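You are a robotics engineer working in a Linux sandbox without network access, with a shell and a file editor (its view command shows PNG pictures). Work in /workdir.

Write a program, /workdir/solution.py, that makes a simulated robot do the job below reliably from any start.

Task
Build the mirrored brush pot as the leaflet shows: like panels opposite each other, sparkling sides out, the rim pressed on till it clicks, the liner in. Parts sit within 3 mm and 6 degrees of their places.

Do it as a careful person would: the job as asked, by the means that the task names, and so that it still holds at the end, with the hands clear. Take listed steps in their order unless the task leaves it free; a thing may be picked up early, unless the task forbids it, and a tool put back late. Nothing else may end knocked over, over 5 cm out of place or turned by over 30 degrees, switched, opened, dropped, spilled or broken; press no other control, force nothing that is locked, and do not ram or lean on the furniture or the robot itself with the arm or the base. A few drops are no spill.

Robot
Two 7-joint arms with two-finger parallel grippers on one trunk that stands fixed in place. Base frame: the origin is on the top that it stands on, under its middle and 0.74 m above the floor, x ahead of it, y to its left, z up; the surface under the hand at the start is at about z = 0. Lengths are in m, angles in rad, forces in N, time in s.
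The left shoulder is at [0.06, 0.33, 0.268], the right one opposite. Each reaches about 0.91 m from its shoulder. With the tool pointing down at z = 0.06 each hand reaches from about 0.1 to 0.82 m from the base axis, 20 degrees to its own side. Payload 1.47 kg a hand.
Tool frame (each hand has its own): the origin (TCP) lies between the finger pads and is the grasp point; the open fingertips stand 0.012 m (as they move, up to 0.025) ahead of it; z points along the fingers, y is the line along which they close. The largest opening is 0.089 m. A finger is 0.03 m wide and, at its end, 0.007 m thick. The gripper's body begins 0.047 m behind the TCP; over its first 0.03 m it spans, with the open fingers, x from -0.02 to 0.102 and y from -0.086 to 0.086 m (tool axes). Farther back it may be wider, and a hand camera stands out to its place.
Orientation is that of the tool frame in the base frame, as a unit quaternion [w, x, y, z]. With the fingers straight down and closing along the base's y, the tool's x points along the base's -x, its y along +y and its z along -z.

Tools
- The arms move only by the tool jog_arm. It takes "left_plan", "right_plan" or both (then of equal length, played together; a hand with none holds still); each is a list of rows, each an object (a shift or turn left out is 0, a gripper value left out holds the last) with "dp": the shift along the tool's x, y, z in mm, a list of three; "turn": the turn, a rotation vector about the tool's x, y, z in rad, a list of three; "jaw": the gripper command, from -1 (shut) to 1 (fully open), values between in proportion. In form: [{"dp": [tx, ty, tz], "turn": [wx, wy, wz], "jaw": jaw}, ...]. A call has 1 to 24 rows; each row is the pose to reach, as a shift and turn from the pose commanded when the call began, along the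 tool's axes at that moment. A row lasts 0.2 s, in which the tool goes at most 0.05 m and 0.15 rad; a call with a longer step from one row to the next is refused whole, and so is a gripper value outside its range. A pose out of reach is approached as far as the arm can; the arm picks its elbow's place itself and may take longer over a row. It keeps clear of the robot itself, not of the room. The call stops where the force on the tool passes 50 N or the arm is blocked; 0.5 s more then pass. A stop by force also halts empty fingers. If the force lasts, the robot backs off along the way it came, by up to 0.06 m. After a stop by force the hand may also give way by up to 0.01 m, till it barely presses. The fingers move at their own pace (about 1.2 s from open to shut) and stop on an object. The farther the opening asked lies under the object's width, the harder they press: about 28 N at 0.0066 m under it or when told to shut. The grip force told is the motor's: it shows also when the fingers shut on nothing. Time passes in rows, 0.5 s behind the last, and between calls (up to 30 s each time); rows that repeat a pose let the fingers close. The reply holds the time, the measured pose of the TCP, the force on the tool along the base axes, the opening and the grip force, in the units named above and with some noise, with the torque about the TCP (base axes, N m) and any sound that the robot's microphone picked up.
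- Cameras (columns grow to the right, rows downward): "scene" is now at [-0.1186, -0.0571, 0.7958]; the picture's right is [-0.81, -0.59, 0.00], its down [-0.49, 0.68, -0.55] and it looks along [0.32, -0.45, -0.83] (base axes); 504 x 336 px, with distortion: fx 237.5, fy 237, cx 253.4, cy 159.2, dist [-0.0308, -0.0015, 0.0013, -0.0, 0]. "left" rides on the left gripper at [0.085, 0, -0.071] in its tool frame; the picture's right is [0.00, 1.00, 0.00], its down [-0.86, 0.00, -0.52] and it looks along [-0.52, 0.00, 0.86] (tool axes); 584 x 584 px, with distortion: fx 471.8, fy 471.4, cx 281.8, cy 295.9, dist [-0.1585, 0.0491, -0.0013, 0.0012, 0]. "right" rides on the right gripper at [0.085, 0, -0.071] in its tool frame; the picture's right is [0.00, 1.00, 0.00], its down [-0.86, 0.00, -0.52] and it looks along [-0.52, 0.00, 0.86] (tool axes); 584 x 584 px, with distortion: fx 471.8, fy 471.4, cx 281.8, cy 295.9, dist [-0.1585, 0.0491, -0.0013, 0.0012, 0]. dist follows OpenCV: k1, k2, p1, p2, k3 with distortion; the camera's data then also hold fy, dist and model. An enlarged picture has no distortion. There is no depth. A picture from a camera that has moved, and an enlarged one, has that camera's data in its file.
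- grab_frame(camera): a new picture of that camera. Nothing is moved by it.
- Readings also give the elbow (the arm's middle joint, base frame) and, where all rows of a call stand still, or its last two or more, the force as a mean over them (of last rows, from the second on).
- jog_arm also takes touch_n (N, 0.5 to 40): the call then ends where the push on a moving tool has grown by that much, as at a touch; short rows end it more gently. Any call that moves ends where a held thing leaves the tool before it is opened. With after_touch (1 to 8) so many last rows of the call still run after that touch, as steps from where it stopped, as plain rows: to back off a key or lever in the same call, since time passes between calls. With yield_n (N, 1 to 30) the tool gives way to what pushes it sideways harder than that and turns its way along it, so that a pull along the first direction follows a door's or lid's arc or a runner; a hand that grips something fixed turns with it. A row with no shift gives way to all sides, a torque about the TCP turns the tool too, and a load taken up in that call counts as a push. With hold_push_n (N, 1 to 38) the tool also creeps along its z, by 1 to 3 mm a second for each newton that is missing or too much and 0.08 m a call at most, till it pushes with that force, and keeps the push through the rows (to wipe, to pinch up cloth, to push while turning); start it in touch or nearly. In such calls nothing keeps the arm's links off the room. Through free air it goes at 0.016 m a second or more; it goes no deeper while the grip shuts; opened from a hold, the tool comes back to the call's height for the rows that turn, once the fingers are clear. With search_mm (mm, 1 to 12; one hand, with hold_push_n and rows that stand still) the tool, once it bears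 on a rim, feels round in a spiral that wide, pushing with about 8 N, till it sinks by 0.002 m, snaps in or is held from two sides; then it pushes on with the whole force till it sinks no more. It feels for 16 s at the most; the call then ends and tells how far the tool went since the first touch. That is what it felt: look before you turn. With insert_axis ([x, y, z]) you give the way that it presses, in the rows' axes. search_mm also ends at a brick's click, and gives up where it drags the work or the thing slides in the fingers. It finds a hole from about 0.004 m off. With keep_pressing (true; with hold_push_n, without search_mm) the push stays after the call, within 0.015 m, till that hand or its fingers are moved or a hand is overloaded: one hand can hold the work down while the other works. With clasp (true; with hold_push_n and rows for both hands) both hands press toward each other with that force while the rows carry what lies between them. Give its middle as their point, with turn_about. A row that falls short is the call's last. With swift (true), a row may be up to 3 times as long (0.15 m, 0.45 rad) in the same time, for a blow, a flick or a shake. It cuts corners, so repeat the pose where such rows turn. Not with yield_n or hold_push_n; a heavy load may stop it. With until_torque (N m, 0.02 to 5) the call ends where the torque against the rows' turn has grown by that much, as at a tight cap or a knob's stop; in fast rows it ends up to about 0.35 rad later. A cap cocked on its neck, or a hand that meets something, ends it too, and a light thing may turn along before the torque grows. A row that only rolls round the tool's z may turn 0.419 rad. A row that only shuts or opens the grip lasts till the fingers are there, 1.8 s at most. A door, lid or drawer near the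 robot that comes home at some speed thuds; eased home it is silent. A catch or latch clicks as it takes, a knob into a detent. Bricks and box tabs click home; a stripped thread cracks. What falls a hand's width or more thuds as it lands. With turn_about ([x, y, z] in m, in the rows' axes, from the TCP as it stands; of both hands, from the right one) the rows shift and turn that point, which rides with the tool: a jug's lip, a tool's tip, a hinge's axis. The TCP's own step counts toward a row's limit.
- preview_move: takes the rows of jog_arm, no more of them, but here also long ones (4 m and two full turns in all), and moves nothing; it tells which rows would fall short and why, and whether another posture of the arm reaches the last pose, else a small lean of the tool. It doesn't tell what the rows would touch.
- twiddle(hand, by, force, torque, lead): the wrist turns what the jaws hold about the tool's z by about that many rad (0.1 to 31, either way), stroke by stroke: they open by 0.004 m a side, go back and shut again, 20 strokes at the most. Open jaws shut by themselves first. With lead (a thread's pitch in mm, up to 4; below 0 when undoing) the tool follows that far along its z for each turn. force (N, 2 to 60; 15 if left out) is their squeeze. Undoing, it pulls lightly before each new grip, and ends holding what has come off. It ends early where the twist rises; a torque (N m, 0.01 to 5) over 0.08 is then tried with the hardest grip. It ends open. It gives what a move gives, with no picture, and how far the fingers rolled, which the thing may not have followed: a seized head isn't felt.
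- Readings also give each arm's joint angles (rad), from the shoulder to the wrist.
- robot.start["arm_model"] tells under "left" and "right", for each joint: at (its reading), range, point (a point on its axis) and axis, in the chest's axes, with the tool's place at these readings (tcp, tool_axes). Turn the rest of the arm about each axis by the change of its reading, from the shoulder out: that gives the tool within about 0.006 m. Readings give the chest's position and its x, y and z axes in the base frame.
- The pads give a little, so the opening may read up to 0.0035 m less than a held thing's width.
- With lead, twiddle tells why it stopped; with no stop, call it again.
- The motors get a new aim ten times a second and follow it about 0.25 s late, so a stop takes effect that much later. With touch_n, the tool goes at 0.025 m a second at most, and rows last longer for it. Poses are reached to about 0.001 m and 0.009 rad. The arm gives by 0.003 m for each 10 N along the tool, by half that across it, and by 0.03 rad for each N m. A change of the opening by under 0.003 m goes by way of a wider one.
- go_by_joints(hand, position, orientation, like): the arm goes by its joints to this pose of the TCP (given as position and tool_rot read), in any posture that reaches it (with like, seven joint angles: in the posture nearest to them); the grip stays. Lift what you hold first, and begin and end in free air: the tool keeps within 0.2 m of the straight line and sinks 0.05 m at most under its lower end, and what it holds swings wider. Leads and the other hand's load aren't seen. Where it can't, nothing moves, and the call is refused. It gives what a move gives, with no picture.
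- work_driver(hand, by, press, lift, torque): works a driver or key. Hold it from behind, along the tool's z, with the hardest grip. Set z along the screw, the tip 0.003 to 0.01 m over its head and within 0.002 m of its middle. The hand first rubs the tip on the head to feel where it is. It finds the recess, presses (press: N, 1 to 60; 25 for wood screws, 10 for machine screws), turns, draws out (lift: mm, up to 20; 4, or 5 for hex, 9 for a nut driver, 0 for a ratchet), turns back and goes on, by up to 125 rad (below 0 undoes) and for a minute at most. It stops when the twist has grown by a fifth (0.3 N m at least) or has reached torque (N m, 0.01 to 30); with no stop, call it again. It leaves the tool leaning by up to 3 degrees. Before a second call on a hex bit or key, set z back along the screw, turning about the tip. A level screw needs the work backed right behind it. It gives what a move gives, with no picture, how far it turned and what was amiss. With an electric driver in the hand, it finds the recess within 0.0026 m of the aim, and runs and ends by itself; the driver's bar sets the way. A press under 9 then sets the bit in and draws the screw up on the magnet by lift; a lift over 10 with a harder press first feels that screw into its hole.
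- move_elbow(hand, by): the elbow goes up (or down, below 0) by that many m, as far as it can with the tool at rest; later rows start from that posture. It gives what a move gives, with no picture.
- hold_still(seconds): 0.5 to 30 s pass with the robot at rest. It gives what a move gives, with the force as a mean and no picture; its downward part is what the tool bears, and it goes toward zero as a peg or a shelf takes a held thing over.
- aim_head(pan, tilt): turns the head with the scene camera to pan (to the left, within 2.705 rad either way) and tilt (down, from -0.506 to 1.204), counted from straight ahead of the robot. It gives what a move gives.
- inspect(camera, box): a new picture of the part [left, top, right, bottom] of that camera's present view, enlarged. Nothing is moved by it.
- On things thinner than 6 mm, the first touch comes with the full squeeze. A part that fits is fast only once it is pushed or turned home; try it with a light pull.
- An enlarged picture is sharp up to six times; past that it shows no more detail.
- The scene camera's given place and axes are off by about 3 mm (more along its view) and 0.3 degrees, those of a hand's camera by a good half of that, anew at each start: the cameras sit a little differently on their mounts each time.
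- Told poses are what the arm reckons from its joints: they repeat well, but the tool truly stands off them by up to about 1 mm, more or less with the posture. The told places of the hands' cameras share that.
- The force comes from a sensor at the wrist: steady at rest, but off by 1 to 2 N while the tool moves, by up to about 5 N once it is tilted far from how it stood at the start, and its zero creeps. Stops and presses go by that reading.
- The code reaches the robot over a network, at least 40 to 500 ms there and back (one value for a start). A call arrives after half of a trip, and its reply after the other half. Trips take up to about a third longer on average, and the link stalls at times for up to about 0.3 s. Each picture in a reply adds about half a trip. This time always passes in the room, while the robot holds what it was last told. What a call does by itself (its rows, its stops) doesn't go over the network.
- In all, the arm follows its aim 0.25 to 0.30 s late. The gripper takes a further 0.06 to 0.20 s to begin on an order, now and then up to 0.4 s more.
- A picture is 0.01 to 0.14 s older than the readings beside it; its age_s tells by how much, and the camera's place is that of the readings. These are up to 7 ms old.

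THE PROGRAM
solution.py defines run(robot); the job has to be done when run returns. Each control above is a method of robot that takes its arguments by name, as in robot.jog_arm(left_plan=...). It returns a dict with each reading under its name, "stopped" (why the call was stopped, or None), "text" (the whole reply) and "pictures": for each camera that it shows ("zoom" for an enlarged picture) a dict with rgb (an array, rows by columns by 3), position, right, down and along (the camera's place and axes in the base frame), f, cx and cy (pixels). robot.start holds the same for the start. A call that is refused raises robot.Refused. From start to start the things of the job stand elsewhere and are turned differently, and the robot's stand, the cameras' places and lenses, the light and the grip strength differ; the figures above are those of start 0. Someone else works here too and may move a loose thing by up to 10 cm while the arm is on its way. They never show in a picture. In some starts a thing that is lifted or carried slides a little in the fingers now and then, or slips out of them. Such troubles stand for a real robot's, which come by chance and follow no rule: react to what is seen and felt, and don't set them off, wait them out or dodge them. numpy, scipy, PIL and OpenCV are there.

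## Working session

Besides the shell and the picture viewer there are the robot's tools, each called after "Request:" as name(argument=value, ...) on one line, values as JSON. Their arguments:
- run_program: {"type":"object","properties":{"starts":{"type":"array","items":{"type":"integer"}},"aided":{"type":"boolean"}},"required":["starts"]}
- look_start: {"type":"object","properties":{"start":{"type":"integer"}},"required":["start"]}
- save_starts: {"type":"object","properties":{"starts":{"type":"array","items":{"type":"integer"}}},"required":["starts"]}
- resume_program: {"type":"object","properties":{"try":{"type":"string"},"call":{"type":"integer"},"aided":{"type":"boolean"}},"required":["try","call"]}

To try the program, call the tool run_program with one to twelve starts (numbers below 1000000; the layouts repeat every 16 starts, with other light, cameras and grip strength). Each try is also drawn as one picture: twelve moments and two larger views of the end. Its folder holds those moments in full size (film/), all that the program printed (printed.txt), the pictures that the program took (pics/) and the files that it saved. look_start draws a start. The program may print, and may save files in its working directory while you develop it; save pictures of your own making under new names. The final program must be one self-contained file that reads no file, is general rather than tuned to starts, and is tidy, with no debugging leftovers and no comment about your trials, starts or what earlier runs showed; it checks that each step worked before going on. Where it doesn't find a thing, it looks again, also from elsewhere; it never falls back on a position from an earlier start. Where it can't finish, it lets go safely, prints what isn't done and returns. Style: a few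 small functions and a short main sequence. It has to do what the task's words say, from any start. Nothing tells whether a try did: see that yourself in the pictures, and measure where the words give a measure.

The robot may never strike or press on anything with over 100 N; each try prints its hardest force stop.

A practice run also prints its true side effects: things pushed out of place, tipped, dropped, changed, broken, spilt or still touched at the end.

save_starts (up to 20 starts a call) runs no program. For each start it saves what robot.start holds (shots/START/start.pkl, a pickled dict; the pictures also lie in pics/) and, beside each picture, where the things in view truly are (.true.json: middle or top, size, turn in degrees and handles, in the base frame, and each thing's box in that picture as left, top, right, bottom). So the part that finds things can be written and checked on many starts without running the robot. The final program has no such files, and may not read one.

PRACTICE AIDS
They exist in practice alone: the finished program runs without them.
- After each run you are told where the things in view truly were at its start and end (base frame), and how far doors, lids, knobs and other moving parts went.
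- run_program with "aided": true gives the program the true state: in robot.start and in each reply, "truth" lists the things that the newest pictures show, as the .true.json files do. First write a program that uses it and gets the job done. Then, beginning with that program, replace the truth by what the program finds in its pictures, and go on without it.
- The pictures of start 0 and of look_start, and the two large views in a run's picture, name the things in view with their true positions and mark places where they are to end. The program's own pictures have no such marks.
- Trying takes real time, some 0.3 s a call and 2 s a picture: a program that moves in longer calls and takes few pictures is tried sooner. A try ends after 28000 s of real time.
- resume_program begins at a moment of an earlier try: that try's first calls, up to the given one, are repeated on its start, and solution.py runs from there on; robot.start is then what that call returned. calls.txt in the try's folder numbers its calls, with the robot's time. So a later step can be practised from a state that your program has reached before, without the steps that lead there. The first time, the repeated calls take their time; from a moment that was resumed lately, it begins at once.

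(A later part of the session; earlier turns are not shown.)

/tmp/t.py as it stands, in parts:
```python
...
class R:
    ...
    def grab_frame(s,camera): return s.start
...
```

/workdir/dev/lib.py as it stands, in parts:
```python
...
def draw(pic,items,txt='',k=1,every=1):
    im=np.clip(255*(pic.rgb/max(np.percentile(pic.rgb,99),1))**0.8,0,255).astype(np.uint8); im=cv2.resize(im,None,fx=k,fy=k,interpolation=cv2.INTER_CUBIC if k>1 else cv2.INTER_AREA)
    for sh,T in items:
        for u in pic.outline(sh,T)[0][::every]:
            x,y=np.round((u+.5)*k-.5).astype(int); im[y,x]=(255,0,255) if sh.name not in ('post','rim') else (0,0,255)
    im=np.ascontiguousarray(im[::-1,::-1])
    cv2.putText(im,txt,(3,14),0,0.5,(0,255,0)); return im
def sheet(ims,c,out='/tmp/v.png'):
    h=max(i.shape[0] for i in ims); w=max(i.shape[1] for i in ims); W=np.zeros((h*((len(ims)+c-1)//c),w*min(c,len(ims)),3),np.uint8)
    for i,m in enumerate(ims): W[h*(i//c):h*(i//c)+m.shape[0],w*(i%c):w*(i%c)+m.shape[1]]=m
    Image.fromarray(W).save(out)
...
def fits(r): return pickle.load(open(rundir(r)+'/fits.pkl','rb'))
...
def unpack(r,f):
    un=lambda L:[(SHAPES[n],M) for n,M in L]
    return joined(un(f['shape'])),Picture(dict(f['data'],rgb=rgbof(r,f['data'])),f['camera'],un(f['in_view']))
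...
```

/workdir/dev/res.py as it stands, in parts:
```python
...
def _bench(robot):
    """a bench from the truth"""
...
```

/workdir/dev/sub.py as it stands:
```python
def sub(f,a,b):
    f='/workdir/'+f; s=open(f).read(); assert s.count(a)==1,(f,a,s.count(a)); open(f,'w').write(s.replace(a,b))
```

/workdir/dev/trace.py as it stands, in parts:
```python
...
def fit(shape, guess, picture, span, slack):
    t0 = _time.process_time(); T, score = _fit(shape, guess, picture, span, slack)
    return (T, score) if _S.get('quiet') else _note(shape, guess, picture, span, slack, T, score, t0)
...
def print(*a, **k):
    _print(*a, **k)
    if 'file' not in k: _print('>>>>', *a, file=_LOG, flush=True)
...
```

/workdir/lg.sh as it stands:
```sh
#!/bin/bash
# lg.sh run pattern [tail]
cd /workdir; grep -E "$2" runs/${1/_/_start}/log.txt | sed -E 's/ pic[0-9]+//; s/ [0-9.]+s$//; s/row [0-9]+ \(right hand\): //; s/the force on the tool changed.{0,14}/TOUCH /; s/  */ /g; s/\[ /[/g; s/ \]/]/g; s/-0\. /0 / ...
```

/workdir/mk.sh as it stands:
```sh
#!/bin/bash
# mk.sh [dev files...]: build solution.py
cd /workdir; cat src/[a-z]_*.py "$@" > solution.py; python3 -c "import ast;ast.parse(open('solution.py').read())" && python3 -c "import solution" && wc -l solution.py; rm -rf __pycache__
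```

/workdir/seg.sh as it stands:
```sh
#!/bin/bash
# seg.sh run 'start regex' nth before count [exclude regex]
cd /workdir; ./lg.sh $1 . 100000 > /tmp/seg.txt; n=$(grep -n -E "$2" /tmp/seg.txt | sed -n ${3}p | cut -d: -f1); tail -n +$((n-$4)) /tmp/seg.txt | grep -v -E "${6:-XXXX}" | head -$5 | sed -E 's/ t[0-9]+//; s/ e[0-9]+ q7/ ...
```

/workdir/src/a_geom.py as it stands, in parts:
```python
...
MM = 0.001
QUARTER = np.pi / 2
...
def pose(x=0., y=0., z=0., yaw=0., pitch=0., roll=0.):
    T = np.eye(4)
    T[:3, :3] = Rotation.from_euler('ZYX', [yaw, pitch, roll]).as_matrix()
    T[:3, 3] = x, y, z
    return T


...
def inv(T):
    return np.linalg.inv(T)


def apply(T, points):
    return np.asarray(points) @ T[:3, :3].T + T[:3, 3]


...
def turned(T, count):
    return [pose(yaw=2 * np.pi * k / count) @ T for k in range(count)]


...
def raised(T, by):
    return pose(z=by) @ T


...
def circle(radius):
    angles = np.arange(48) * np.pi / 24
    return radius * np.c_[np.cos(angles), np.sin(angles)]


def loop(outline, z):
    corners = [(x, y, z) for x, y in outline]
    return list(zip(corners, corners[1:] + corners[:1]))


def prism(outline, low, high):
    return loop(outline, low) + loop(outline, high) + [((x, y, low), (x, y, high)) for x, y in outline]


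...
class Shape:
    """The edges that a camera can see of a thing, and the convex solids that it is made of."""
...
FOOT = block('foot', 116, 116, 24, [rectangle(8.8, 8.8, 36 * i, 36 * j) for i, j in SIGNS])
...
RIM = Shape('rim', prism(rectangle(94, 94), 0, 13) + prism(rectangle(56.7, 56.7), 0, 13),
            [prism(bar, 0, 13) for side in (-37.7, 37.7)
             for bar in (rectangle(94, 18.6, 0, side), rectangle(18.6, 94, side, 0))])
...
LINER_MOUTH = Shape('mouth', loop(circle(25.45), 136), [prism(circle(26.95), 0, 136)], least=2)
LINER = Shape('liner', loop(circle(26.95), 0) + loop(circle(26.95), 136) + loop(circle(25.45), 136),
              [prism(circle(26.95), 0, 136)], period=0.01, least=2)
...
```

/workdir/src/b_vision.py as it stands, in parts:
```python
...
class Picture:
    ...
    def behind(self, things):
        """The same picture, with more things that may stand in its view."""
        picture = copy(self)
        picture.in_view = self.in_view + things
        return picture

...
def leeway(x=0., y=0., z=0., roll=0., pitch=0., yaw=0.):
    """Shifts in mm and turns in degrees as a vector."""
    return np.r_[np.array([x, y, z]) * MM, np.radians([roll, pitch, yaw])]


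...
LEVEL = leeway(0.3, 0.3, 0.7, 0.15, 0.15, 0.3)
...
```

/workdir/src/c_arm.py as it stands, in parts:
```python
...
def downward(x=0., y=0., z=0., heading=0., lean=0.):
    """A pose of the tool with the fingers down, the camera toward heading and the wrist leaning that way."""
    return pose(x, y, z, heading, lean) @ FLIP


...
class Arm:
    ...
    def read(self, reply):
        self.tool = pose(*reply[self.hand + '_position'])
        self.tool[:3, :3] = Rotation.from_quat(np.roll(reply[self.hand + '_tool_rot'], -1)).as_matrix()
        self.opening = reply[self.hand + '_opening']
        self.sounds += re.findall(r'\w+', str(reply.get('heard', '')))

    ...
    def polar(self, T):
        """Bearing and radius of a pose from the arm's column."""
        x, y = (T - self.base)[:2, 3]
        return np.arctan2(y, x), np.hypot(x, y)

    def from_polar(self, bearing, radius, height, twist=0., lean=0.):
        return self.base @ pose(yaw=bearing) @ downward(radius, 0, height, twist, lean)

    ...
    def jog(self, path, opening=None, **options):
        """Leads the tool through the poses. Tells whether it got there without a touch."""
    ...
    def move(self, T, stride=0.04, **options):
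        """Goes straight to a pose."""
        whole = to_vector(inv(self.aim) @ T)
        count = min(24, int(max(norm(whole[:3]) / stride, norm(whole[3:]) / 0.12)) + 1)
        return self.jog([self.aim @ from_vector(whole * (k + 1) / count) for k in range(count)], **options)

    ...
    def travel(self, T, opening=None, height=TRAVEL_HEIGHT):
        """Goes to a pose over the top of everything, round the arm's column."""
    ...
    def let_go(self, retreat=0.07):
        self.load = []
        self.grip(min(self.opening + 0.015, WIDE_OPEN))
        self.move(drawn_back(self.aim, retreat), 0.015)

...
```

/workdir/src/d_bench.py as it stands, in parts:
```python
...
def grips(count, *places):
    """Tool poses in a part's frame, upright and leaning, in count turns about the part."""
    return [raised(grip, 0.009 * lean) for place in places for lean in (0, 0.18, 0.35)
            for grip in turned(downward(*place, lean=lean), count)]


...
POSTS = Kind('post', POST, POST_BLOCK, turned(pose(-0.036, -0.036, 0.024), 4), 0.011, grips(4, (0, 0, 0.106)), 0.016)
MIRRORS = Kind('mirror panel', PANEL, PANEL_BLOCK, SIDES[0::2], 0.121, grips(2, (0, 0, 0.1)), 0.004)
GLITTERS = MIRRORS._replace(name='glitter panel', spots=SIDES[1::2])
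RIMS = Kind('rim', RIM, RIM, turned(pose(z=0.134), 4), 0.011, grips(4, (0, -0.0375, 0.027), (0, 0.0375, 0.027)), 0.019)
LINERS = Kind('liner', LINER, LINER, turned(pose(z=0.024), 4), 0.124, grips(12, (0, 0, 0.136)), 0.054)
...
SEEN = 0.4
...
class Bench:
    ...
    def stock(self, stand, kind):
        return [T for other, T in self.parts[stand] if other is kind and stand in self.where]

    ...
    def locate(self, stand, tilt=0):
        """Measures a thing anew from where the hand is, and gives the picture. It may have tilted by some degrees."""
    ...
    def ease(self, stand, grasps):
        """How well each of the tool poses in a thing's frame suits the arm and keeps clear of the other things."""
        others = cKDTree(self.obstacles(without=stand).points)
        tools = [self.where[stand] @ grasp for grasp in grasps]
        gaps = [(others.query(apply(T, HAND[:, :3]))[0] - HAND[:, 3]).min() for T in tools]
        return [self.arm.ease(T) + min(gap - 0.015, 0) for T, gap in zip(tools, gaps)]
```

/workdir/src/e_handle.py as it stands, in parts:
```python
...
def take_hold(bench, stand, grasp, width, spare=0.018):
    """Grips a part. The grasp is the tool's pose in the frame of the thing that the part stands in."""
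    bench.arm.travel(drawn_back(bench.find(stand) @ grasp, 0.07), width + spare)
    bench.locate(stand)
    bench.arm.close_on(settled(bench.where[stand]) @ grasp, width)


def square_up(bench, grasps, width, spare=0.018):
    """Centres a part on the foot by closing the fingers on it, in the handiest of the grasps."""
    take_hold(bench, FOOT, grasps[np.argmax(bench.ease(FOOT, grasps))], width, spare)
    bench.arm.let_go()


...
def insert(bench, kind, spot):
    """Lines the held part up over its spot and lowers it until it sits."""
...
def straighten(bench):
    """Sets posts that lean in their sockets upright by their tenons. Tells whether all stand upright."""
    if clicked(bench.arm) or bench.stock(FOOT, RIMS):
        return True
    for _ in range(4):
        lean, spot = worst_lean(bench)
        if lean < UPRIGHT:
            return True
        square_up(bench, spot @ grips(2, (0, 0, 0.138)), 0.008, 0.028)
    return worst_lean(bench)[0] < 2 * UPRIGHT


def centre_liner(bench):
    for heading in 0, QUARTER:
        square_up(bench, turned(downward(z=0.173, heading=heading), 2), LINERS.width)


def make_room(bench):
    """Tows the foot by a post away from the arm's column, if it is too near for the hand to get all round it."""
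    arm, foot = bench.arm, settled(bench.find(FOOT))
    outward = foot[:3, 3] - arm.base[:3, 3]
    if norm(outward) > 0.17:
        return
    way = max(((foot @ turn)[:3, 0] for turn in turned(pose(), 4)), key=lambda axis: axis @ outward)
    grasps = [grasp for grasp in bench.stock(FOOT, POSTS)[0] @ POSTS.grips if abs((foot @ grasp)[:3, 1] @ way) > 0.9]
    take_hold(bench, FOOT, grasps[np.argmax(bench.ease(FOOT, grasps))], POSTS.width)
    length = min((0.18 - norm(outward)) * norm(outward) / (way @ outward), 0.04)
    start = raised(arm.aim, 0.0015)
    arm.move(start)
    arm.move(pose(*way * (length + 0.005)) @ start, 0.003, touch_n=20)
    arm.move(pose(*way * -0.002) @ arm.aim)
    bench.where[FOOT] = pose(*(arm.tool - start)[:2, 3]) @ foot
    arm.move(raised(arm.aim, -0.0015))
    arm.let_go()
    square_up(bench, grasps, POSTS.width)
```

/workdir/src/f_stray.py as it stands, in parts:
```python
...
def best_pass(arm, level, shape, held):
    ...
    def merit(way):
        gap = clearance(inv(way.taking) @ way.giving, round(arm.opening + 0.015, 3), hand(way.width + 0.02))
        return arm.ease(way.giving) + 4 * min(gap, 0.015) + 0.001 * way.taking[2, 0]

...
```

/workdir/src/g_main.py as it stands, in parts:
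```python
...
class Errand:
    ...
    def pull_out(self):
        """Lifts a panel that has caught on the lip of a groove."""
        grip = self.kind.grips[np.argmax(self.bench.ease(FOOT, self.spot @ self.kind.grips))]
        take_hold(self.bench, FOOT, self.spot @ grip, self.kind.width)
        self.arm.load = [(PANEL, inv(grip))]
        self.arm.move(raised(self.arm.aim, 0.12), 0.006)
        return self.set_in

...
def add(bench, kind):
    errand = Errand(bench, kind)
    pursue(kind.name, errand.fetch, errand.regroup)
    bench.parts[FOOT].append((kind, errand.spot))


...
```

```bash
cd /workdir; ./seg.sh 034_111 'step liner set_in' 1 0 50 | cut -c1-150; python3 - <<'E'
exec(open('/workdir/dev/lib.py').read())
for f in fits('034_111')[-9:]:
    print(f['data']['n'],[(t['centre'],t['tilt']) for t in f['data']['truth'] if 'liner' in t['name'] or 'foot' in t['name']])
E
./lg.sh 034_104 '>>>>|picks|== step|TRUTH|eard' | sed 's/np.float64//g' | head -32 | cut -c1-150; ./seg.sh 034_104 'rim: the fingers' 1 8 12
```

```text
== step liner set_in
256 command<move [142.6 -433.9 353] F [0.5 0.3 -0.7] o52.8 g27 q 0.14 
257 command<swing [220.4 -261.9 352] F [1.3 0.5 -0.2] o52.8 g28 q -1.42 
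258 command<move [220.7 -262 316.4] F [0.6 0 -0.7] o52.8 g27 q -1.41 
 fit#128 measure_load<insert liner 0.33 [-1.9 0.2 -0.9 0 0 -0] ERR [-0.8 -0.5 1] yaw 0.1 tilt 0/0.6 SLID [-1.7 1.1 0.1]
 fit#129 measure_load<insert liner 0.46 [-1.2 0.3 1.1 -0.2 -0.2 0.1] ERR [0.3 -1.7 0.1] yaw 0.0 tilt 0/0.5 SLID [0.3 0.9 0.9]
 fit#130 locate<insert foot 0.76 [-0.8 -2 3.6 0 0 -0.7] ERR [-2.3 0.8 4.2] yaw -1.2 tilt 0/0.0
 fit#131 locate<insert foot 0.76 [-0.2 0 0.2 0 0 -0.1] ERR [-0.4 0 0.8] yaw -0.6 tilt 0/0.0
261 command<move [220.8 -259.2 289.5] F [0.2 0.4 -0.8] o52.8 g27 q -1.40 
262 command<insert [220.5 -258.8 281] F [0.3 0.1 0.3] o52.8 g27 q -1.39 TOUCH 
263 command<move [220.3 -259 299.6] F [0.7 0.5 -0.7] o52.8 g27 q -1.39 
264 command<move [220.6 -258.9 316.4] F [0.7 0.6 -0.7] o52.8 g28 q -1.40 
 fit#132 measure_load<insert liner 0.46 [0.3 -0.1 0 0 0.1 -0] ERR [0.4 -1.7 0] yaw 0.0 tilt 0/0.3 SLID [2.1 0.3 -0.3]
 fit#133 measure_load<insert liner 0.48 [-0.2 0 0.2 0 0.1 0] ERR [0.5 -1.8 -0.1] yaw 0.0 tilt 0/0.3 SLID [1.7 0.4 -0.3]
 fit#134 locate<insert foot 0.74 [-0.4 -2.3 5.3 0 0 -0.2] ERR [-2.6 0.6 6.2] yaw -0.8 tilt 0/0.0
 fit#135 locate<insert foot 0.77 [0.2 -0.1 0.1 0 0 0] ERR [-0.5 -0.2 0.9] yaw -0.6 tilt 0/0.0
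267 command<move [220.2 -258.7 289.7] F [0.8 0.4 -0.6] o52.8 g27 q -1.39 
268 command<insert [219.5 -259.6 172.2] F [0.7 -0.3 0.7] o52.8 g27 q -1.34 TOUCH 
269 command<grip [219.1 -258.6 172.1] F [0.7 0.5 -0.6] o68.1 g0 q -1.34 
270 command<move [214.2 -247.8 241.3] F [0.5 0.3 -0.2] o68.1 g0 q -1.33 
271 command<move [214.4 -248.1 320.4] F [0.7 0.3 -0.8] o68.1 g0 q -1.36 
272 command<swing [220.3 -262.3 320] F [1 0.5 -0.7] o68.1 g0 q 2.03 
273 command<grip [220.3 -262.2 319.8] F [1.2 0.3 -0.5] o72.0 g0 q 2.03 
274 command<move [220.5 -262.2 243.5] F [0.7 0.2 -0.3] o72.0 g0 q 2.03 
 fit#136 locate<take_hold foot 0.91 [0.1 0.1 -0.2 0 0 0.1] ERR [-0.4 -0.3 0.7] yaw -0.5 tilt 0/0.0
 fit#137 locate<take_hold foot 0.60 [0 0 -0.1 0 0 0.3] ERR [-0.6 -0.2 0.8] yaw -0.3 tilt 0/0.0
276 command<move [221 -261.9 229.5] F [0.9 0.7 0.1] o72.0 g0 q 2.02 
277 command<move [220.1 -262 172.4] F [1 0.1 -0.3] o72.0 g0 q 2.01 
278 command<grip [220.1 -261.9 172.9] F [0.9 0.4 0] o53.7 g27 q 2.02 
279 command<grip [220.1 -261.9 172.8] F [1 0.4 -0.2] o68.7 g0 q 2.02 
280 command<move [220.4 -262.2 242.8] F [1.1 0.5 -0.5] o68.7 g0 q 2.02 
281 command<move [220.4 -262.3 320] F [1.4 0.5 -0.6] o68.7 g0 q 2.02 
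282 command<swing [220.4 -262.4 319.9] F [0.9 0.3 -0.4] o68.7 g0 q 0.48 
283 command<grip [220.3 -262.4 319.8] F [0.8 0.2 -0.3] o71.7 g0 q 0.48 
284 command<move [221 -261.5 243.9] F [0.8 0 -0.7] o71.7 g0 q 0.48 
 fit#138 locate<take_hold foot 0.86 [0.2 0.1 -0.7 0 0 -0.2] ERR [-0.5 -0.4 0.1] yaw -0.5 tilt 0/0.1
 fit#139 locate<take_hold foot 0.59 [0.4 0.1 0.4 0 0 -0.2] ERR [-0.5 -0.6 1.2] yaw -0.5 tilt 0/0.1
286 command<move [221.1 -262.8 229.2] F [0.9 0.5 0.1] o71.7 g0 q 0.48 
287 command<move [220.6 -262.7 173.3] F [1 0.2 0.1] o71.7 g0 q 0.48 
288 command<grip [220.4 -262.8 172.9] F [1.1 0 0.1] o54.0 g27 q 0.48 
289 command<grip [220.3 -262.8 172.8] F [0.9 0.1 -0.1] o68.7 g0 q 0.48 
290 command<move [220 -262.8 242.8] F [1.2 0.5 -0.2] o68.7 g0 q 0.47 
 fit#140 locate<sits foot 0.86 [0 0.2 -1.5 0 0 0] ERR [-0.3 -0.6 -0.2] yaw -0.5 tilt 0/0.1
 fit#141 locate<sits foot 0.58 [0.2 0.2 -0.5 0 0 0] ERR [-0.3 -0.8 0.7] yaw -0.5 tilt 0/0.0
 fit#142 sits<set_in liner 0.76 [0.3 -0.4 1.1 0.3 0.1 0] ERR [1.4 -2.1 1.9] yaw -0.2 tilt 1/0.3
>>>> The pot is built.
293 command<grip [220.1 -262.7 242.6] F [1.2 0.3 -0.3] o83.7 g0 q 0.47 
294 command<move [219.6 -263.2 343] F [1 -0.2 -0.2] o83.7 g0 q 0.48 
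295 command<grip [219.6 -263.2 342.7] F [0.9 -0.3 -0.5] o88.8 g0 q 0.48 
296 command<move [220.4 -262.9 380.6] F [0.7 0.4 -0.5] o88.8 g0 q 0.48 
266 [([0.221, -0.262, 0.012], 0), ([0.221, -0.26, 0.247], 0)]
266 [([0.221, -0.262, 0.012], 0), ([0.221, -0.26, 0.247], 0)]
275 [([0.221, -0.262, 0.012], 0), ([0.219, -0.26, 0.092], 1)]
275 [([0.221, -0.262, 0.012], 0), ([0.219, -0.26, 0.092], 1)]
285 [([0.221, -0.262, 0.012], 0), ([0.219, -0.26, 0.092], 1)]
285 [([0.221, -0.262, 0.012], 0), ([0.219, -0.26, 0.092], 1)]
291 [([0.221, -0.262, 0.012], 0), ([0.219, -0.26, 0.092], 1)]
291 [([0.221, -0.262, 0.012], 0), ([0.219, -0.26, 0.092], 1)]
292 [([0.221, -0.262, 0.012], 0), ([0.219, -0.26, 0.092], 1)]
== step survey <lambda>
== step post fetch
== step post set_in
== step foot <lambda>
== step post fetch
== step post set_in
== step post fetch
== step post set_in
103 t198 command<swing [223.8 -478.6 321.1] F [0.4 -0.2 -0.3] o0.0 g20 e492 q7 -2.21 ght hand): the held thing left the tool; the commanded pose i hea
>>>> post: it slipped out of the fingers
== step post regroup
== step post look_for
== step post retrieve
picks [((0.053), (0.004), 11, 0.016, [-0.52, 0.11, 0.04, 0.27])]
>>>> post: it slipped out of the fingers
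== step post regroup
== step post retrieve
picks [((0.056), (0.007), 10, 0.016, [-0.53, 0.11, 0.04, 0.27])]
== step post regrip
>>>> post: the fingers met something on their way
== step post regroup
== step post regrip
>>>> post: the fingers met something on their way
== step post regroup
== step post regrip
== step post fetch
== step post set_in
== step post fetch
== step post set_in
== step mirror panel fetch
== step mirror panel set_in
== step mirror panel fetch
411 command<move [207.8 -455.9 319.9] F [-0.1 -0.7 -0.8] o18.6 g0 q 0.68 
412 command<swing [233.2 -138 320.2] F [-0.3 -0.7 -1.1] o18.6 g0 q -1.24 
413 command<grip [233.6 -138 319.8] F [-0.3 -0.7 -0.9] o36.9 g0 q -1.24 
414 command<move [233.3 -138.4 93.2] F [0 -0.3 -0.9] o36.9 g0 q -1.25 
 fit#150 locate<take_hold rim 0.94 [1.5 1.9 4.8 0 0 -0.1] ERR [-0.2 0.9 0.7] yaw -0.2 tilt 0/0.0
416 command<move [234.3 -136 78.3] F [-0.1 -0.4 -1.2] o36.9 g0 q -1.24 
417 command<move [234 -136 27] F [-0.3 -0.5 -0.9] o36.9 g0 q -1.24 
418 command<grip [233.9 -136.1 27] F [-0.1 -0.4 -1] o0.0 g23 q -1.24 
>>>> rim: the fingers missed the part
== step rim regroup
419 command<free_hands [233.9 -136.1 27] F [-0.1 -0.4 -1] o0.0 g22 q -1.24 
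420 LEFT command<free_hands [359.5 330.8 380.2] F [0 0.4 0.5] o88.9 g0 q -0.01 
```

```bash
cd /workdir; cat > dev/t27.py <<'E'
exec(open('/workdir/dev/lib.py').read())
o=[]
for d in sorted(glob.glob('/workdir/runs/0*/fits.pkl')):
    r=d.split('/')[-2]
    try: F=fits(r)
    except Exception: continue
    if len(F)<9: continue
    def st(f):
        tr=f['data'].get('truth') or []; L=[t for t in tr if 'liner' in t['name']]; G=[t for t in tr if 'foot' in t['name']]
        if L and G and abs(L[0]['centre'][2]-.092)<.003: return [int(round(v*1000)) for v in np.subtract(L[0]['centre'],G[0]['centre'])[:2]]+[L[0]['tilt']]
    S=[s for s in map(st,F[-12:]) if s]
    if S: o.append('%s %s>%s'%(r.replace('start',''),''.join(map(str,S[0])),''.join(map(str,S[-1]))))
print(len(o),'; '.join(o))
E
python3 dev/t27.py; python3 dev/t26.py liner 034 031 028 027 026 025 024 023 022 021 019 018 2>&1 | head -14
```

```text
30 017_47 221>221; 018_34 0-10>0-10; 018_43 -1-10>0-10; 019_49 -110>-110; 019_52 -110>-100; 019_53 110>110; 019_54 -110>-110; 019_56 -110>-110; 019_58 020>020; 019_60 0-20>0-20; 020_49 4810>4810; 020_51 100>100; 022_50 -1-10>-1-10; 022_55 020>020; 022_58 110>110; 027_62 100>110; 031_49 -1-10>-1-10; 032_52 0-10>0-10; 032_55 010>010; 034_103 -110>-110; 034_104 -2-10>-1-10; 034_106 0-10>0-10; 034_107 100>100; 034_108 0-10>0-10; 034_109 1-10>100; 034_110 -100>-100; 034_111 -221>-221; 034_112 -100>-100; 034_113 000>000; 034_114 100>100
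Traceback (most recent call last):
  File "/workdir/dev/t26.py", line 4, in <module>
    r=d.split('/')[-2]; F=fits(r); Q=np.load(d.replace('fits.pkl','q.npy'))
                                     ~~~~~~~^^^^^^^^^^^^^^^^^^^^^^^^^^^^^^^
FileNotFoundError: [Errno 2] No such file or directory: '/workdir/runs/018_start34/q.npy'
```

```bash
cd /workdir; cat > dev/t28.py <<'E'
exec(open('/workdir/dev/lib.py').read())
ims=[]
LINER_TOP = Shape('top', loop(circle(25.45), 136)+loop(circle(26.95), 136), [prism(circle(26.95), 0, 136)], least=2)
for r in '022_50 022_55 022_58 027_62 031_49 032_52 032_55 034_103 034_104 034_106 034_107 034_108 034_109 034_110 034_111 034_112 034_113 034_114'.split():
    F=fits(r); out=[]; seen=set()
    for f in F[-7:-1][::-1]:
        if f['data']['n'] in seen: continue
        seen.add(f['data']['n'])
        sh,p=unpack(r,f); T=f['T']; p.in_view=p.in_view[:2]
        rim,s1=fit(RIM,T@RIMS.spots[0],p.behind([(LINER,T@LINERS.spots[0])]),leeway(2,2,2),LEVEL)
        M,s2=fit(LINER_MOUTH,rim@pose(z=-.11),p,leeway(2,2),leeway(1,1,.01,.01,.01,.01))
        tr=f['data']['truth']; L=[t for t in tr if 'liner' in t['name']][0]; G=[t for t in tr if 'rim' in t['name']][0]
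        out.append('%s %.1f %.1f'%(((apply(M,(0,0,.136))-apply(rim,(0,0,.026)))[:2]*1000).round(1),s1,s2))
        if r=='034_111': ims.append(draw(p,[(RIM,rim),(LINER_MOUTH,M)],'',.8))
    print(r,np.subtract(L['centre'],G['centre'])[:2]*1000,L['tilt'],' | '.join(out))
sheet(ims[:2],2)
E
python3 dev/t28.py
```

```text
022_50 [-1.  1.] 0 [-0.2 -1. ] 0.8 0.7 | [-0.2 -1. ] 0.9 0.7 | [-0.3 -0.9] 0.9 0.8 | [0.7 2. ] 0.6 0.2 | [0. 0.] 0.1 0.0
022_55 [-1.  0.] 1 [-0.   1.7] 0.8 0.9 | [0.2 1.8] 0.8 0.9 | [0.4 1.8] 0.9 0.8 | [-0.2 -1.8] 0.7 0.1 | [-0.  0.] 0.1 0.0
022_58 [-1.  0.] 0 [0.7 1.1] 0.9 1.0 | [0.7 1.1] 0.9 1.0 | [0.9 1. ] 0.9 0.8 | [-1.9 -1.6] 0.7 0.2 | [-0.  0.] 0.1 0.0
027_62 [1. 0.] 0 [1.3 0.9] 0.9 0.9 | [ 1.1 -0.1] 0.8 0.8 | [-0.1  1.8] 0.3 0.1 | [ 1.1 -0.1] 0.8 0.8
031_49 [-1. -1.] 0 [-0.7 -1.1] 0.8 0.6 | [-0.7 -1.1] 0.8 0.7 | [-1.4 -1.2] 0.3 0.1 | [-0.7 -1.1] 0.8 0.7
032_52 [ 0. -1.] 0 [ 0.  -1.1] 0.8 0.7 | [-0.2 -1.1] 0.7 0.7 | [-0.3 -1. ] 0.8 0.8
032_55 [0. 1.] 0 [-0.   0.5] 0.9 0.8 | [-0.   0.5] 0.9 0.8 | [-0.   0.6] 0.9 0.9
034_103 [-1.  1.] 0 [-0.7  0.6] 0.8 0.9 | [-0.8  0.6] 0.9 0.8 | [-0.8  0.6] 0.9 0.7
034_104 [-2. -1.] 0 [-1.2 -1. ] 0.9 0.7 | [-1.2 -1. ] 0.9 0.7 | [-1.1 -0.9] 0.9 0.7
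034_106 [ 0. -1.] 0 [ 0.1 -1.2] 0.9 1.0 | [ 0.1 -1.1] 0.9 1.0 | [ 0.1 -1. ] 0.8 1.0
034_107 [1. 0.] 0 [ 1.3 -0.1] 0.8 0.7 | [ 1.2 -0. ] 0.8 0.6 | [ 1.1 -0.1] 0.8 0.8
034_108 [ 0. -1.] 0 [-0.  -0.8] 0.8 0.8 | [-0.1 -0.8] 0.9 0.8 | [-0.  -0.8] 0.8 0.9
034_109 [ 1. -1.] 0 [ 1.1 -1. ] 0.7 0.6 | [ 1.  -1.2] 0.8 0.6 | [ 0.9 -1. ] 0.8 0.7
034_110 [-1.  0.] 0 [-1.   0.1] 0.9 1.0 | [-1.   0.1] 0.9 1.0 | [-1.  -0.1] 0.9 0.8
034_111 [-2.  2.] 1 [-1.1  1. ] 0.8 0.7 | [-1.1  1. ] 0.8 0.7 | [-1.   1.2] 0.9 0.8
034_112 [-1.  0.] 0 [-1.1 -0. ] 0.8 0.8 | [-1.1 -0. ] 0.8 0.8 | [-1.1  0.1] 0.8 0.7
034_113 [0. 0.] 0 [0.1 0.5] 0.9 0.8 | [0.2 0.5] 0.9 0.8 | [0.2 0.4] 0.9 0.7
034_114 [1. 0.] 0 [ 1.1 -0.1] 0.9 0.7 | [ 1.1 -0. ] 0.9 0.7 | [1.  0.1] 0.9 0.9
```

View /tmp/v.png

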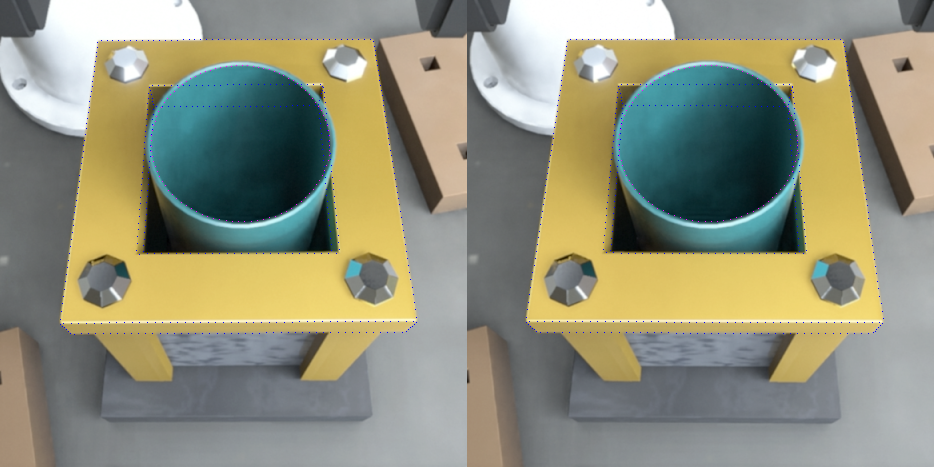

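```bash
cd /workdir; python3 - <<'E'
import sys; sys.path.insert(0,'dev')
from sub import sub
f='src/e_handle.py'
sub(f, '''def square_up(bench, grasps, width, spare=0.018):
    """Centres a part on the foot by closing the fingers on it, in the handiest of the grasps."""
    take_hold(bench, FOOT, grasps[np.argmax(bench.ease(FOOT, grasps))], width, spare)
    bench.arm.let_go()
''', '''def hold_on_foot(bench, spot, choice, width, spare=0.018):
    """Grips the part at a spot of the foot by the handiest of a choice of grips, and gives that grip."""
    grip = choice[np.argmax(bench.ease(FOOT, spot @ choice))]
    take_hold(bench, FOOT, spot @ grip, width, spare)
    return grip
''')
sub(f, '''        square_up(bench, spot @ grips(2, (0, 0, 0.138)), 0.008, 0.028)
''', '''        hold_on_foot(bench, spot, grips(2, (0, 0, 0.138)), 0.008, 0.028)
        bench.arm.let_go()
''')
sub(f, '''def centre_liner(bench):
    for heading in 0, QUARTER:
        square_up(bench, turned(downward(z=0.173, heading=heading), 2), LINERS.width)
''', '''def liner_offset(bench):
    """How far the liner's mouth stands off the middle of the rim."""
    picture = bench.locate(FOOT)
    liner, rim = bench.where[FOOT] @ [LINERS.spots[0], RIMS.spots[0]]
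    centred = fit(RIM, rim, picture.behind([(LINER, liner)]), leeway(2, 2, 2), LEVEL)[0] @ inv(rim) @ liner
    found, score = fit(LINER_MOUTH, centred, picture, leeway(2, 2), LEVEL / 100)
    return (inv(centred) @ found)[:2, 3] * (score > SEEN)


def centre_liner(bench):
    """Lifts and shifts the liner bit by bit, until it stands by itself without leaning on the rim."""
    arm = bench.arm
    for _ in range(8):
        offset = liner_offset(bench)
        if max(abs(offset)) < 0.75 * MM:
            return
        hold_on_foot(bench, pose(*offset), turned(downward(z=0.173), 12), LINERS.width)
        end = pose(*bench.where[FOOT][:2, :2] @ offset * -1.3) @ arm.aim
        arm.jog([raised(T, 2 * MM) for T in (arm.aim, arm.aim, end, end)] + [end])
        arm.let_go()
''')
sub(f, '''    grasps = [grasp for grasp in bench.stock(FOOT, POSTS)[0] @ POSTS.grips if abs((foot @ grasp)[:3, 1] @ way) > 0.9]
    take_hold(bench, FOOT, grasps[np.argmax(bench.ease(FOOT, grasps))], POSTS.width)
''', '''    spot = bench.stock(FOOT, POSTS)[0]
    choice = [grip for grip in POSTS.grips if abs((foot @ spot @ grip)[:3, 1] @ way) > 0.9]
    hold_on_foot(bench, spot, choice, POSTS.width)
''')
sub(f, '''    square_up(bench, grasps, POSTS.width)
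''', '''    hold_on_foot(bench, spot, choice, POSTS.width)  # sets the post upright again
    arm.let_go()
''')
sub('src/g_main.py', '''        grip = self.kind.grips[np.argmax(self.bench.ease(FOOT, self.spot @ self.kind.grips))]
        take_hold(self.bench, FOOT, self.spot @ grip, self.kind.width)
''', '''        grip = hold_on_foot(self.bench, self.spot, self.kind.grips, self.kind.width)
''')
E
grep -n square_up src/*.py; ./seg.sh 034_104 'step post regrip' 1 3 52 'swing|free_hands|command<grip' | cut -c1-170
cat > dev/x3.py <<'E'


def _run(robot):
    global liner_offset
    bench = _bench(robot); arm = bench.arm; F = bench.where[FOOT]; lo = liner_offset
    bench.parts[FOOT] = [(k, s) for k in (POSTS, MIRRORS, GLITTERS) for s in k.spots] + [(RIMS, RIMS.spots[0])]
    def liner_offset(b):
        o = lo(b); print(o * 1000, [(t['centre'], t['tilt']) for t in _S['truth'] if 'liner' in t['name']]); return o
    centre_liner(bench)
E
./mk.sh dev/trace.py dev/res.py dev/x3.py
```

```text
212 command<move [159.5 -387.8 42.3] F [0.2 -0.5 -0.6] o27.7 g0 q 0.75 
214 command<move [163.7 -391.2 82.6] F [0 -0.4 -1.6] o16.0 g28 q 0.76 
== step post regrip
215 command<move [163 -391.8 319.5] F [0.2 -0.3 -1.6] o16.0 g28 q 0.88 
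217 command<move [344.7 -185 311.7] F [0.1 -0.3 -1.4] o16.0 g28 q -0.04 
 fit#55 measure_load<hand_over post 0.62 [1 0 1.6 0 0 0.1] ERR [0.6 0.4 0.9] yaw 90.8 tilt 110/67.6 SLID [0.2 0.2 2.5]
 fit#56 measure_load<hand_over post 0.84 [1.3 0.1 -2.2 0 -2.9 0.1] ERR [1.6 0.8 1.6] yaw 90.7 tilt 110/70.5 SLID [-0.8 0 0.8]
219 command<move [342.7 -184.4 310.2] F [0.3 -0.7 -1.5] o16.0 g27 q -0.06 
220 LEFT command<move [291.9 -89.2 300.1] F [-0.1 -0.8 0.1] o35.7 g0 q 0.08 
221 LEFT command<move [292.5 -90.6 299.9] F [0.2 -0.8 -0.2] o35.7 g0 q 1.23 
222 LEFT command<move [299.7 -102.9 299.8] F [0 -0.7 0.1] o35.7 g0 q 1.23 
223 LEFT command<move [323.4 -145.4 300] F [0 0.3 -0.1] o35.7 g0 q 1.28 row 3 (left hand): TOUCH 
>>>> post: the fingers met something on their way
== step post regroup
227 LEFT command<move [274.8 -57.8 300.2] F [0.1 -0.7 0.2] o50.9 g0 q 1.21 
229 LEFT command<move [275.1 -57.5 470.7] F [-0.1 -0.7 -0.2] o88.9 g0 q 0.93 
231 LEFT command<move [359.9 329.8 379.6] F [-0.2 0.6 0.5] o88.9 g0 q 0.00 
== step post regrip
232 command<move [343.4 -186.1 310.3] F [0.2 -0.4 -1.6] o16.0 g28 q -0.06 
 fit#57 measure_load<hand_over post 0.79 [-0.1 -0.1 -0.1 0 0 0.1] ERR [0.9 0.8 2.1] yaw 89.0 tilt 113/67.5 SLID [-1.7 0.2 1.8]
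 fit#58 measure_load<hand_over post 0.84 [-2.1 0.1 1.2 0 0.5 -0.1] ERR [-0.7 -0.2 0.9] yaw 89.1 tilt 113/67.0 SLID [-1.5 0.2 1.9]
234 command<move [344.8 -183.9 312.4] F [0 -0.3 -1.6] o16.0 g28 q -0.06 
235 LEFT command<move [292.4 -89.8 299.8] F [-0.1 -0.4 0] o35.7 g0 q 0.07 
236 LEFT command<move [292.6 -89.8 299.4] F [0.1 -0.3 0.1] o35.7 g0 q 1.23 
237 LEFT command<move [299.8 -102.4 299.4] F [0 -0.5 0.1] o35.7 g0 q 1.23 
238 LEFT command<move [323.8 -145.8 299.5] F [0.1 0.6 0.6] o35.7 g0 q 1.27 row 3 (left hand): TOUCH 
>>>> post: the fingers met something on their way
== step post regroup
242 LEFT command<move [275.1 -57.9 300.2] F [0.2 -0.7 0.2] o50.5 g0 q 1.20 
244 LEFT command<move [274.5 -57.6 470.5] F [0.1 -0.5 0.2] o88.5 g0 q 0.93 
246 LEFT command<move [359.9 329.4 379.9] F [0 0.6 0.5] o88.5 g0 q 0.00 
== step post regrip
247 command<move [345.7 -185.5 312.2] F [-0.1 -0.2 -1.9] o16.0 g28 q -0.06 
 fit#59 measure_load<hand_over post 0.85 [0.2 0.1 0.2 0 0 -0] ERR [-0.1 -0.4 0.4] yaw 89.1 tilt 112/67.5 SLID [0.5 -0.2 0.6]
 fit#60 measure_load<hand_over post 0.85 [0 0 0 0 -0.1 -0] ERR [-0.2 -0.5 0.4] yaw 89.1 tilt 112/67.6 SLID [0.3 -0.3 0.5]
250 command<move [285.2 -217.4 283.7] F [0.1 -0.1 -1.6] o16.0 g28 q -0.07 
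251 LEFT command<move [292.9 -89.9 301.2] F [0 -0.7 0.2] o36.1 g0 q 0.08 
252 LEFT command<move [293.3 -90.1 300.1] F [0.1 -0.6 0.1] o36.1 g0 q -1.84 
253 LEFT command<move [299.4 -103.2 300.6] F [0.2 -0.7 0.1] o36.1 g0 q -1.83 
254 LEFT command<move [341.2 -177.5 300.2] F [0.2 -0.5 0.1] o36.1 g0 q -1.70 
257 command<move [261.6 -232.4 441.3] F [0.1 -0.1 -0.9] o31.2 g0 q -0.07 
258 LEFT command<move [341.1 -177.5 299.9] F [0.3 -0.8 -0.1] o15.6 g28 q 0.07 
259 LEFT command<move [340.9 -177.6 300] F [0.4 -0.7 0] o15.6 g28 q 0.07 
260 command<move [261.4 -231.3 469.8] F [0.4 -0.3 -1.3] o31.2 g0 q -0.07 
263 command<move [257 -413.6 301.8] F [0.2 -0.2 -0.8] o88.9 g0 q 1.87 
 fit#61 locate<worst_lean foot 0.81 [0.1 1.7 -0.8 0 0 -0.3] ERR [0 1.9 -0.4] yaw -0.5 tilt 0/0.3
 fit#62 locate<worst_lean foot 0.73 [-0.2 1.6 -0.2 0 -0.1 -0.2] ERR [-0.2 1.7 0.2] yaw -0.4 tilt 0/0.2
 fit#63 worst_lean<straighten post 0.72 [0 0 0 0 -0.2 0] ERR [0.6 1.4 -0] yaw -0.4 tilt 0/0.4
 fit#64 worst_lean<straighten post 0.75 [-0.1 0.1 0 0.1 0.1 -0] ERR [0 2 0.2] yaw -0.4 tilt 0/0.1
== step post fetch
265 command<move [256.3 -414 469.7] F [0.4 0 -1.1] o88.9 g0 q 1.68 
267 command<move [356.5 -142.7 512.8] F [0.2 -0.4 -1.3] o88.9 g0 q -0.76 
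1533 solution.py
```

Request:
resume_program(try="034_start111", call=270, aided=true)

```text
start 111: the program ran to its end; ended at 507 s after 26 calls; force stops 0; side effects: none; picture: runs/038_start111/film.png
truly, at the start (base frame, m): stone pot foot middle [0.221, -0.262, 0.012], turned 85.0 degrees; grooved post middle [0.099, -0.08, 0.079], turned -174.0 degrees; crushed mirror panel middle [0.263, -0.397, 0.064], turned -78.0 degrees; grooved post middle [0.105, -0.137, 0.079], turned -174.0 degrees; glitter panel middle [0.279, -0.489, 0.064], turned -78.0 degrees; grooved post middle [0.157, -0.074, 0.079], turned -174.0 degrees; crushed mirror panel middle [0.314, -0.386, 0.064], turned -78.0 degrees; grooved post middle [0.163, -0.132, 0.079], turned -174.0 degrees; glitter panel middle [0.33, -0.478, 0.064], turned -78.0 degrees; teal pot liner middle [0.143, -0.432, 0.068], turned 130.0 degrees; square pot rim middle [0.361, 0.024, 0.009], turned 6.0 degrees; brush pot leaflet middle [0.547, -0.238, 0.133], turned -89.0 degrees; braced canvas middle [0.27, 0.195, 0.008], turned 0.0 degrees; panel block middle [0.297, -0.438, 0.017], turned -78.0 degrees; post block middle [0.131, -0.106, 0.012], turned -84.0 degrees
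truly, at the end (base frame, m): stone pot foot middle [0.221, -0.262, 0.012], turned 85.0 degrees; grooved post middle [0.26, -0.23, 0.079], turned 175.0 degrees; crushed mirror panel middle [0.257, -0.265, 0.078], turned 85.0 degrees; grooved post middle [0.182, -0.294, 0.079], turned -3.0 degrees; crushed mirror panel middle [0.185, -0.259, 0.078], turned -95.0 degrees; grooved post middle [0.188, -0.223, 0.079], turned -96.0 degrees; glitter panel middle [0.224, -0.226, 0.078], turned 174.0 degrees; teal pot liner middle [0.22, -0.262, 0.092], turned -54.0 degrees; square pot rim middle [0.221, -0.262, 0.143], turned -95.0 degrees; post block middle [0.131, -0.106, 0.012], turned -84.0 degrees; panel block middle [0.297, -0.438, 0.017], turned -78.0 degrees; brush pot leaflet middle [0.547, -0.238, 0.133], turned -89.0 degrees; short frame moulding middle [0.275, 0.317, 0.011], turned -180.0 degrees; short frame moulding middle [0.275, 0.395, 0.011], turned -180.0 degrees; braced canvas middle [0.27, 0.195, 0.008], turned 0.0 degrees
 po1-1 [-1  0] t0 | pa0-1 [0 0] t0 | po-11 [1 0] t0 | pa-10 [1 0] t0 | pa01 [0 0] t0 | po11 [0 0] t0 | pa10 [0 0] t0 | li00 [2 2] t1 | ri00 [0 0] t0
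[1.  0.8] [([0.219, -0.26, 0.092], 1)]
[0.6 1.2] [([0.219, -0.261, 0.092], 0)]
[0.1 0.7] [([0.22, -0.262, 0.092], 0)]
VERDICT 10 parts, worst mm/deg [1. 2.]
```

```bash
cd /workdir; python3 - <<'E'
import sys; sys.path.insert(0,'dev')
from sub import sub
sub('src/f_stray.py', "4 * min(gap, 0.015) + 0.001", "4 * min(gap, 0.015) + 30 * min(gap, 0) + 0.001")
E
cat > dev/x3.py <<'E'


def _run(robot):
    bench = _bench(robot); arm = bench.arm
    def part(): return [t for t in robot.grab_frame(camera='right')['truth'] + robot.grab_frame(camera='scene')['truth'] if 'r panel' in t['name'] and t['centre'][2] < .01][0]
    c = np.array([0.158, -0.48]); arm.travel(arm.from_polar(*arm.polar(pose(*c)), 0.16, 0.0), 0.005); p = part(); print(p['centre'], p['yaw'])
    arm.grip(0)
    for push in 3, 8:
        arm.move(raised(arm.aim, 0.04 - arm.aim[2, 3])); arm.move(raised(arm.aim, -0.02), 0.002, touch_n=2); a = arm.tool
        way = np.array([0.5, -0.86]) * 0.015 * (-1 if push == 3 else 1)
        arm.move(pose(*way) @ arm.aim, 0.002, hold_push_n=push); p = part(); print((arm.tool - a)[:3, 3] * 1000, p['centre'], p['yaw'])
    arm.move(raised(arm.aim, 0.15))
E
./mk.sh dev/trace.py dev/res.py dev/x3.py
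```

```text
1536 solution.py
```

Request:
resume_program(try="032_start58", call=214, aided=true)

```text
start 58: the program ran to its end; ended at 374 s after 20 calls; force stops 0; side effects: none; picture: runs/039_start58/film.png
truly, at the start (base frame, m): stone pot foot middle [0.258, -0.48, 0.012], turned -89.0 degrees; grooved post middle [0.025, -0.45, 0.079], turned -163.0 degrees; crushed mirror panel middle [0.176, -0.607, 0.064], turned -93.0 degrees; grooved post middle [0.041, -0.505, 0.079], turned -163.0 degrees; glitter panel middle [0.168, -0.7, 0.064], turned -93.0 degrees; crushed mirror panel middle [0.228, -0.609, 0.064], turned -93.0 degrees; grooved post middle [0.097, -0.489, 0.079], turned -163.0 degrees; glitter panel middle [0.22, -0.703, 0.064], turned -93.0 degrees; teal pot liner middle [0.161, -0.849, 0.068], turned -78.0 degrees; square pot rim middle [0.06, -0.206, 0.009], turned -155.0 degrees; braced canvas middle [0.22, -0.055, 0.008], turned 0.0 degrees; short frame moulding middle [0.225, 0.067, 0.011], turned -180.0 degrees; panel block middle [0.198, -0.655, 0.017], turned -93.0 degrees; short frame moulding middle [0.225, 0.145, 0.011], turned -180.0 degrees; post block middle [0.061, -0.469, 0.012], turned -73.0 degrees
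truly, at the end (base frame, m): stone pot foot middle [0.258, -0.48, 0.012], turned -89.0 degrees; grooved post middle [0.221, -0.444, 0.079], turned -90.0 degrees; crushed mirror panel middle [0.163, -0.49, 0.002], turned 7.0 degrees; grooved post middle [0.294, -0.443, 0.079], turned -179.0 degrees; glitter panel middle [0.17, -0.7, 0.064], turned -93.0 degrees; grooved post middle [0.223, -0.516, 0.079], turned 1.0 degrees; grooved post middle [0.295, -0.515, 0.079], turned 91.0 degrees; glitter panel middle [0.221, -0.703, 0.064], turned -93.0 degrees; teal pot liner middle [0.161, -0.849, 0.068], turned -78.0 degrees; square pot rim middle [0.06, -0.206, 0.009], turned -155.0 degrees; post block middle [0.061, -0.469, 0.012], turned -73.0 degrees; panel block middle [0.198, -0.655, 0.017], turned -93.0 degrees; brush pot leaflet middle [0.487, -0.452, 0.133], turned -90.0 degrees; picture frame leaflet middle [0.519, 0.37, 0.133], turned -90.0 degrees; short frame moulding middle [0.225, 0.145, 0.011], turned -180.0 degrees; long frame moulding middle [0.25, 0.555, 0.015], turned 0.0 degrees
 po-1-1 [-1  0] t0 | po-11 [0 1] t0 | po1-1 [-1  0] t0 | po11 [0 0] t0
[0.158, -0.48, 0.002] 7.0
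[-1.6  3.8 -0.3] [0.156, -0.479, 0.002] 7.0
[  8.  -12.   -1.3] [0.163, -0.49, 0.002] 7.0
VERDICT 4 parts, worst mm/deg [0.7 1. ]
```

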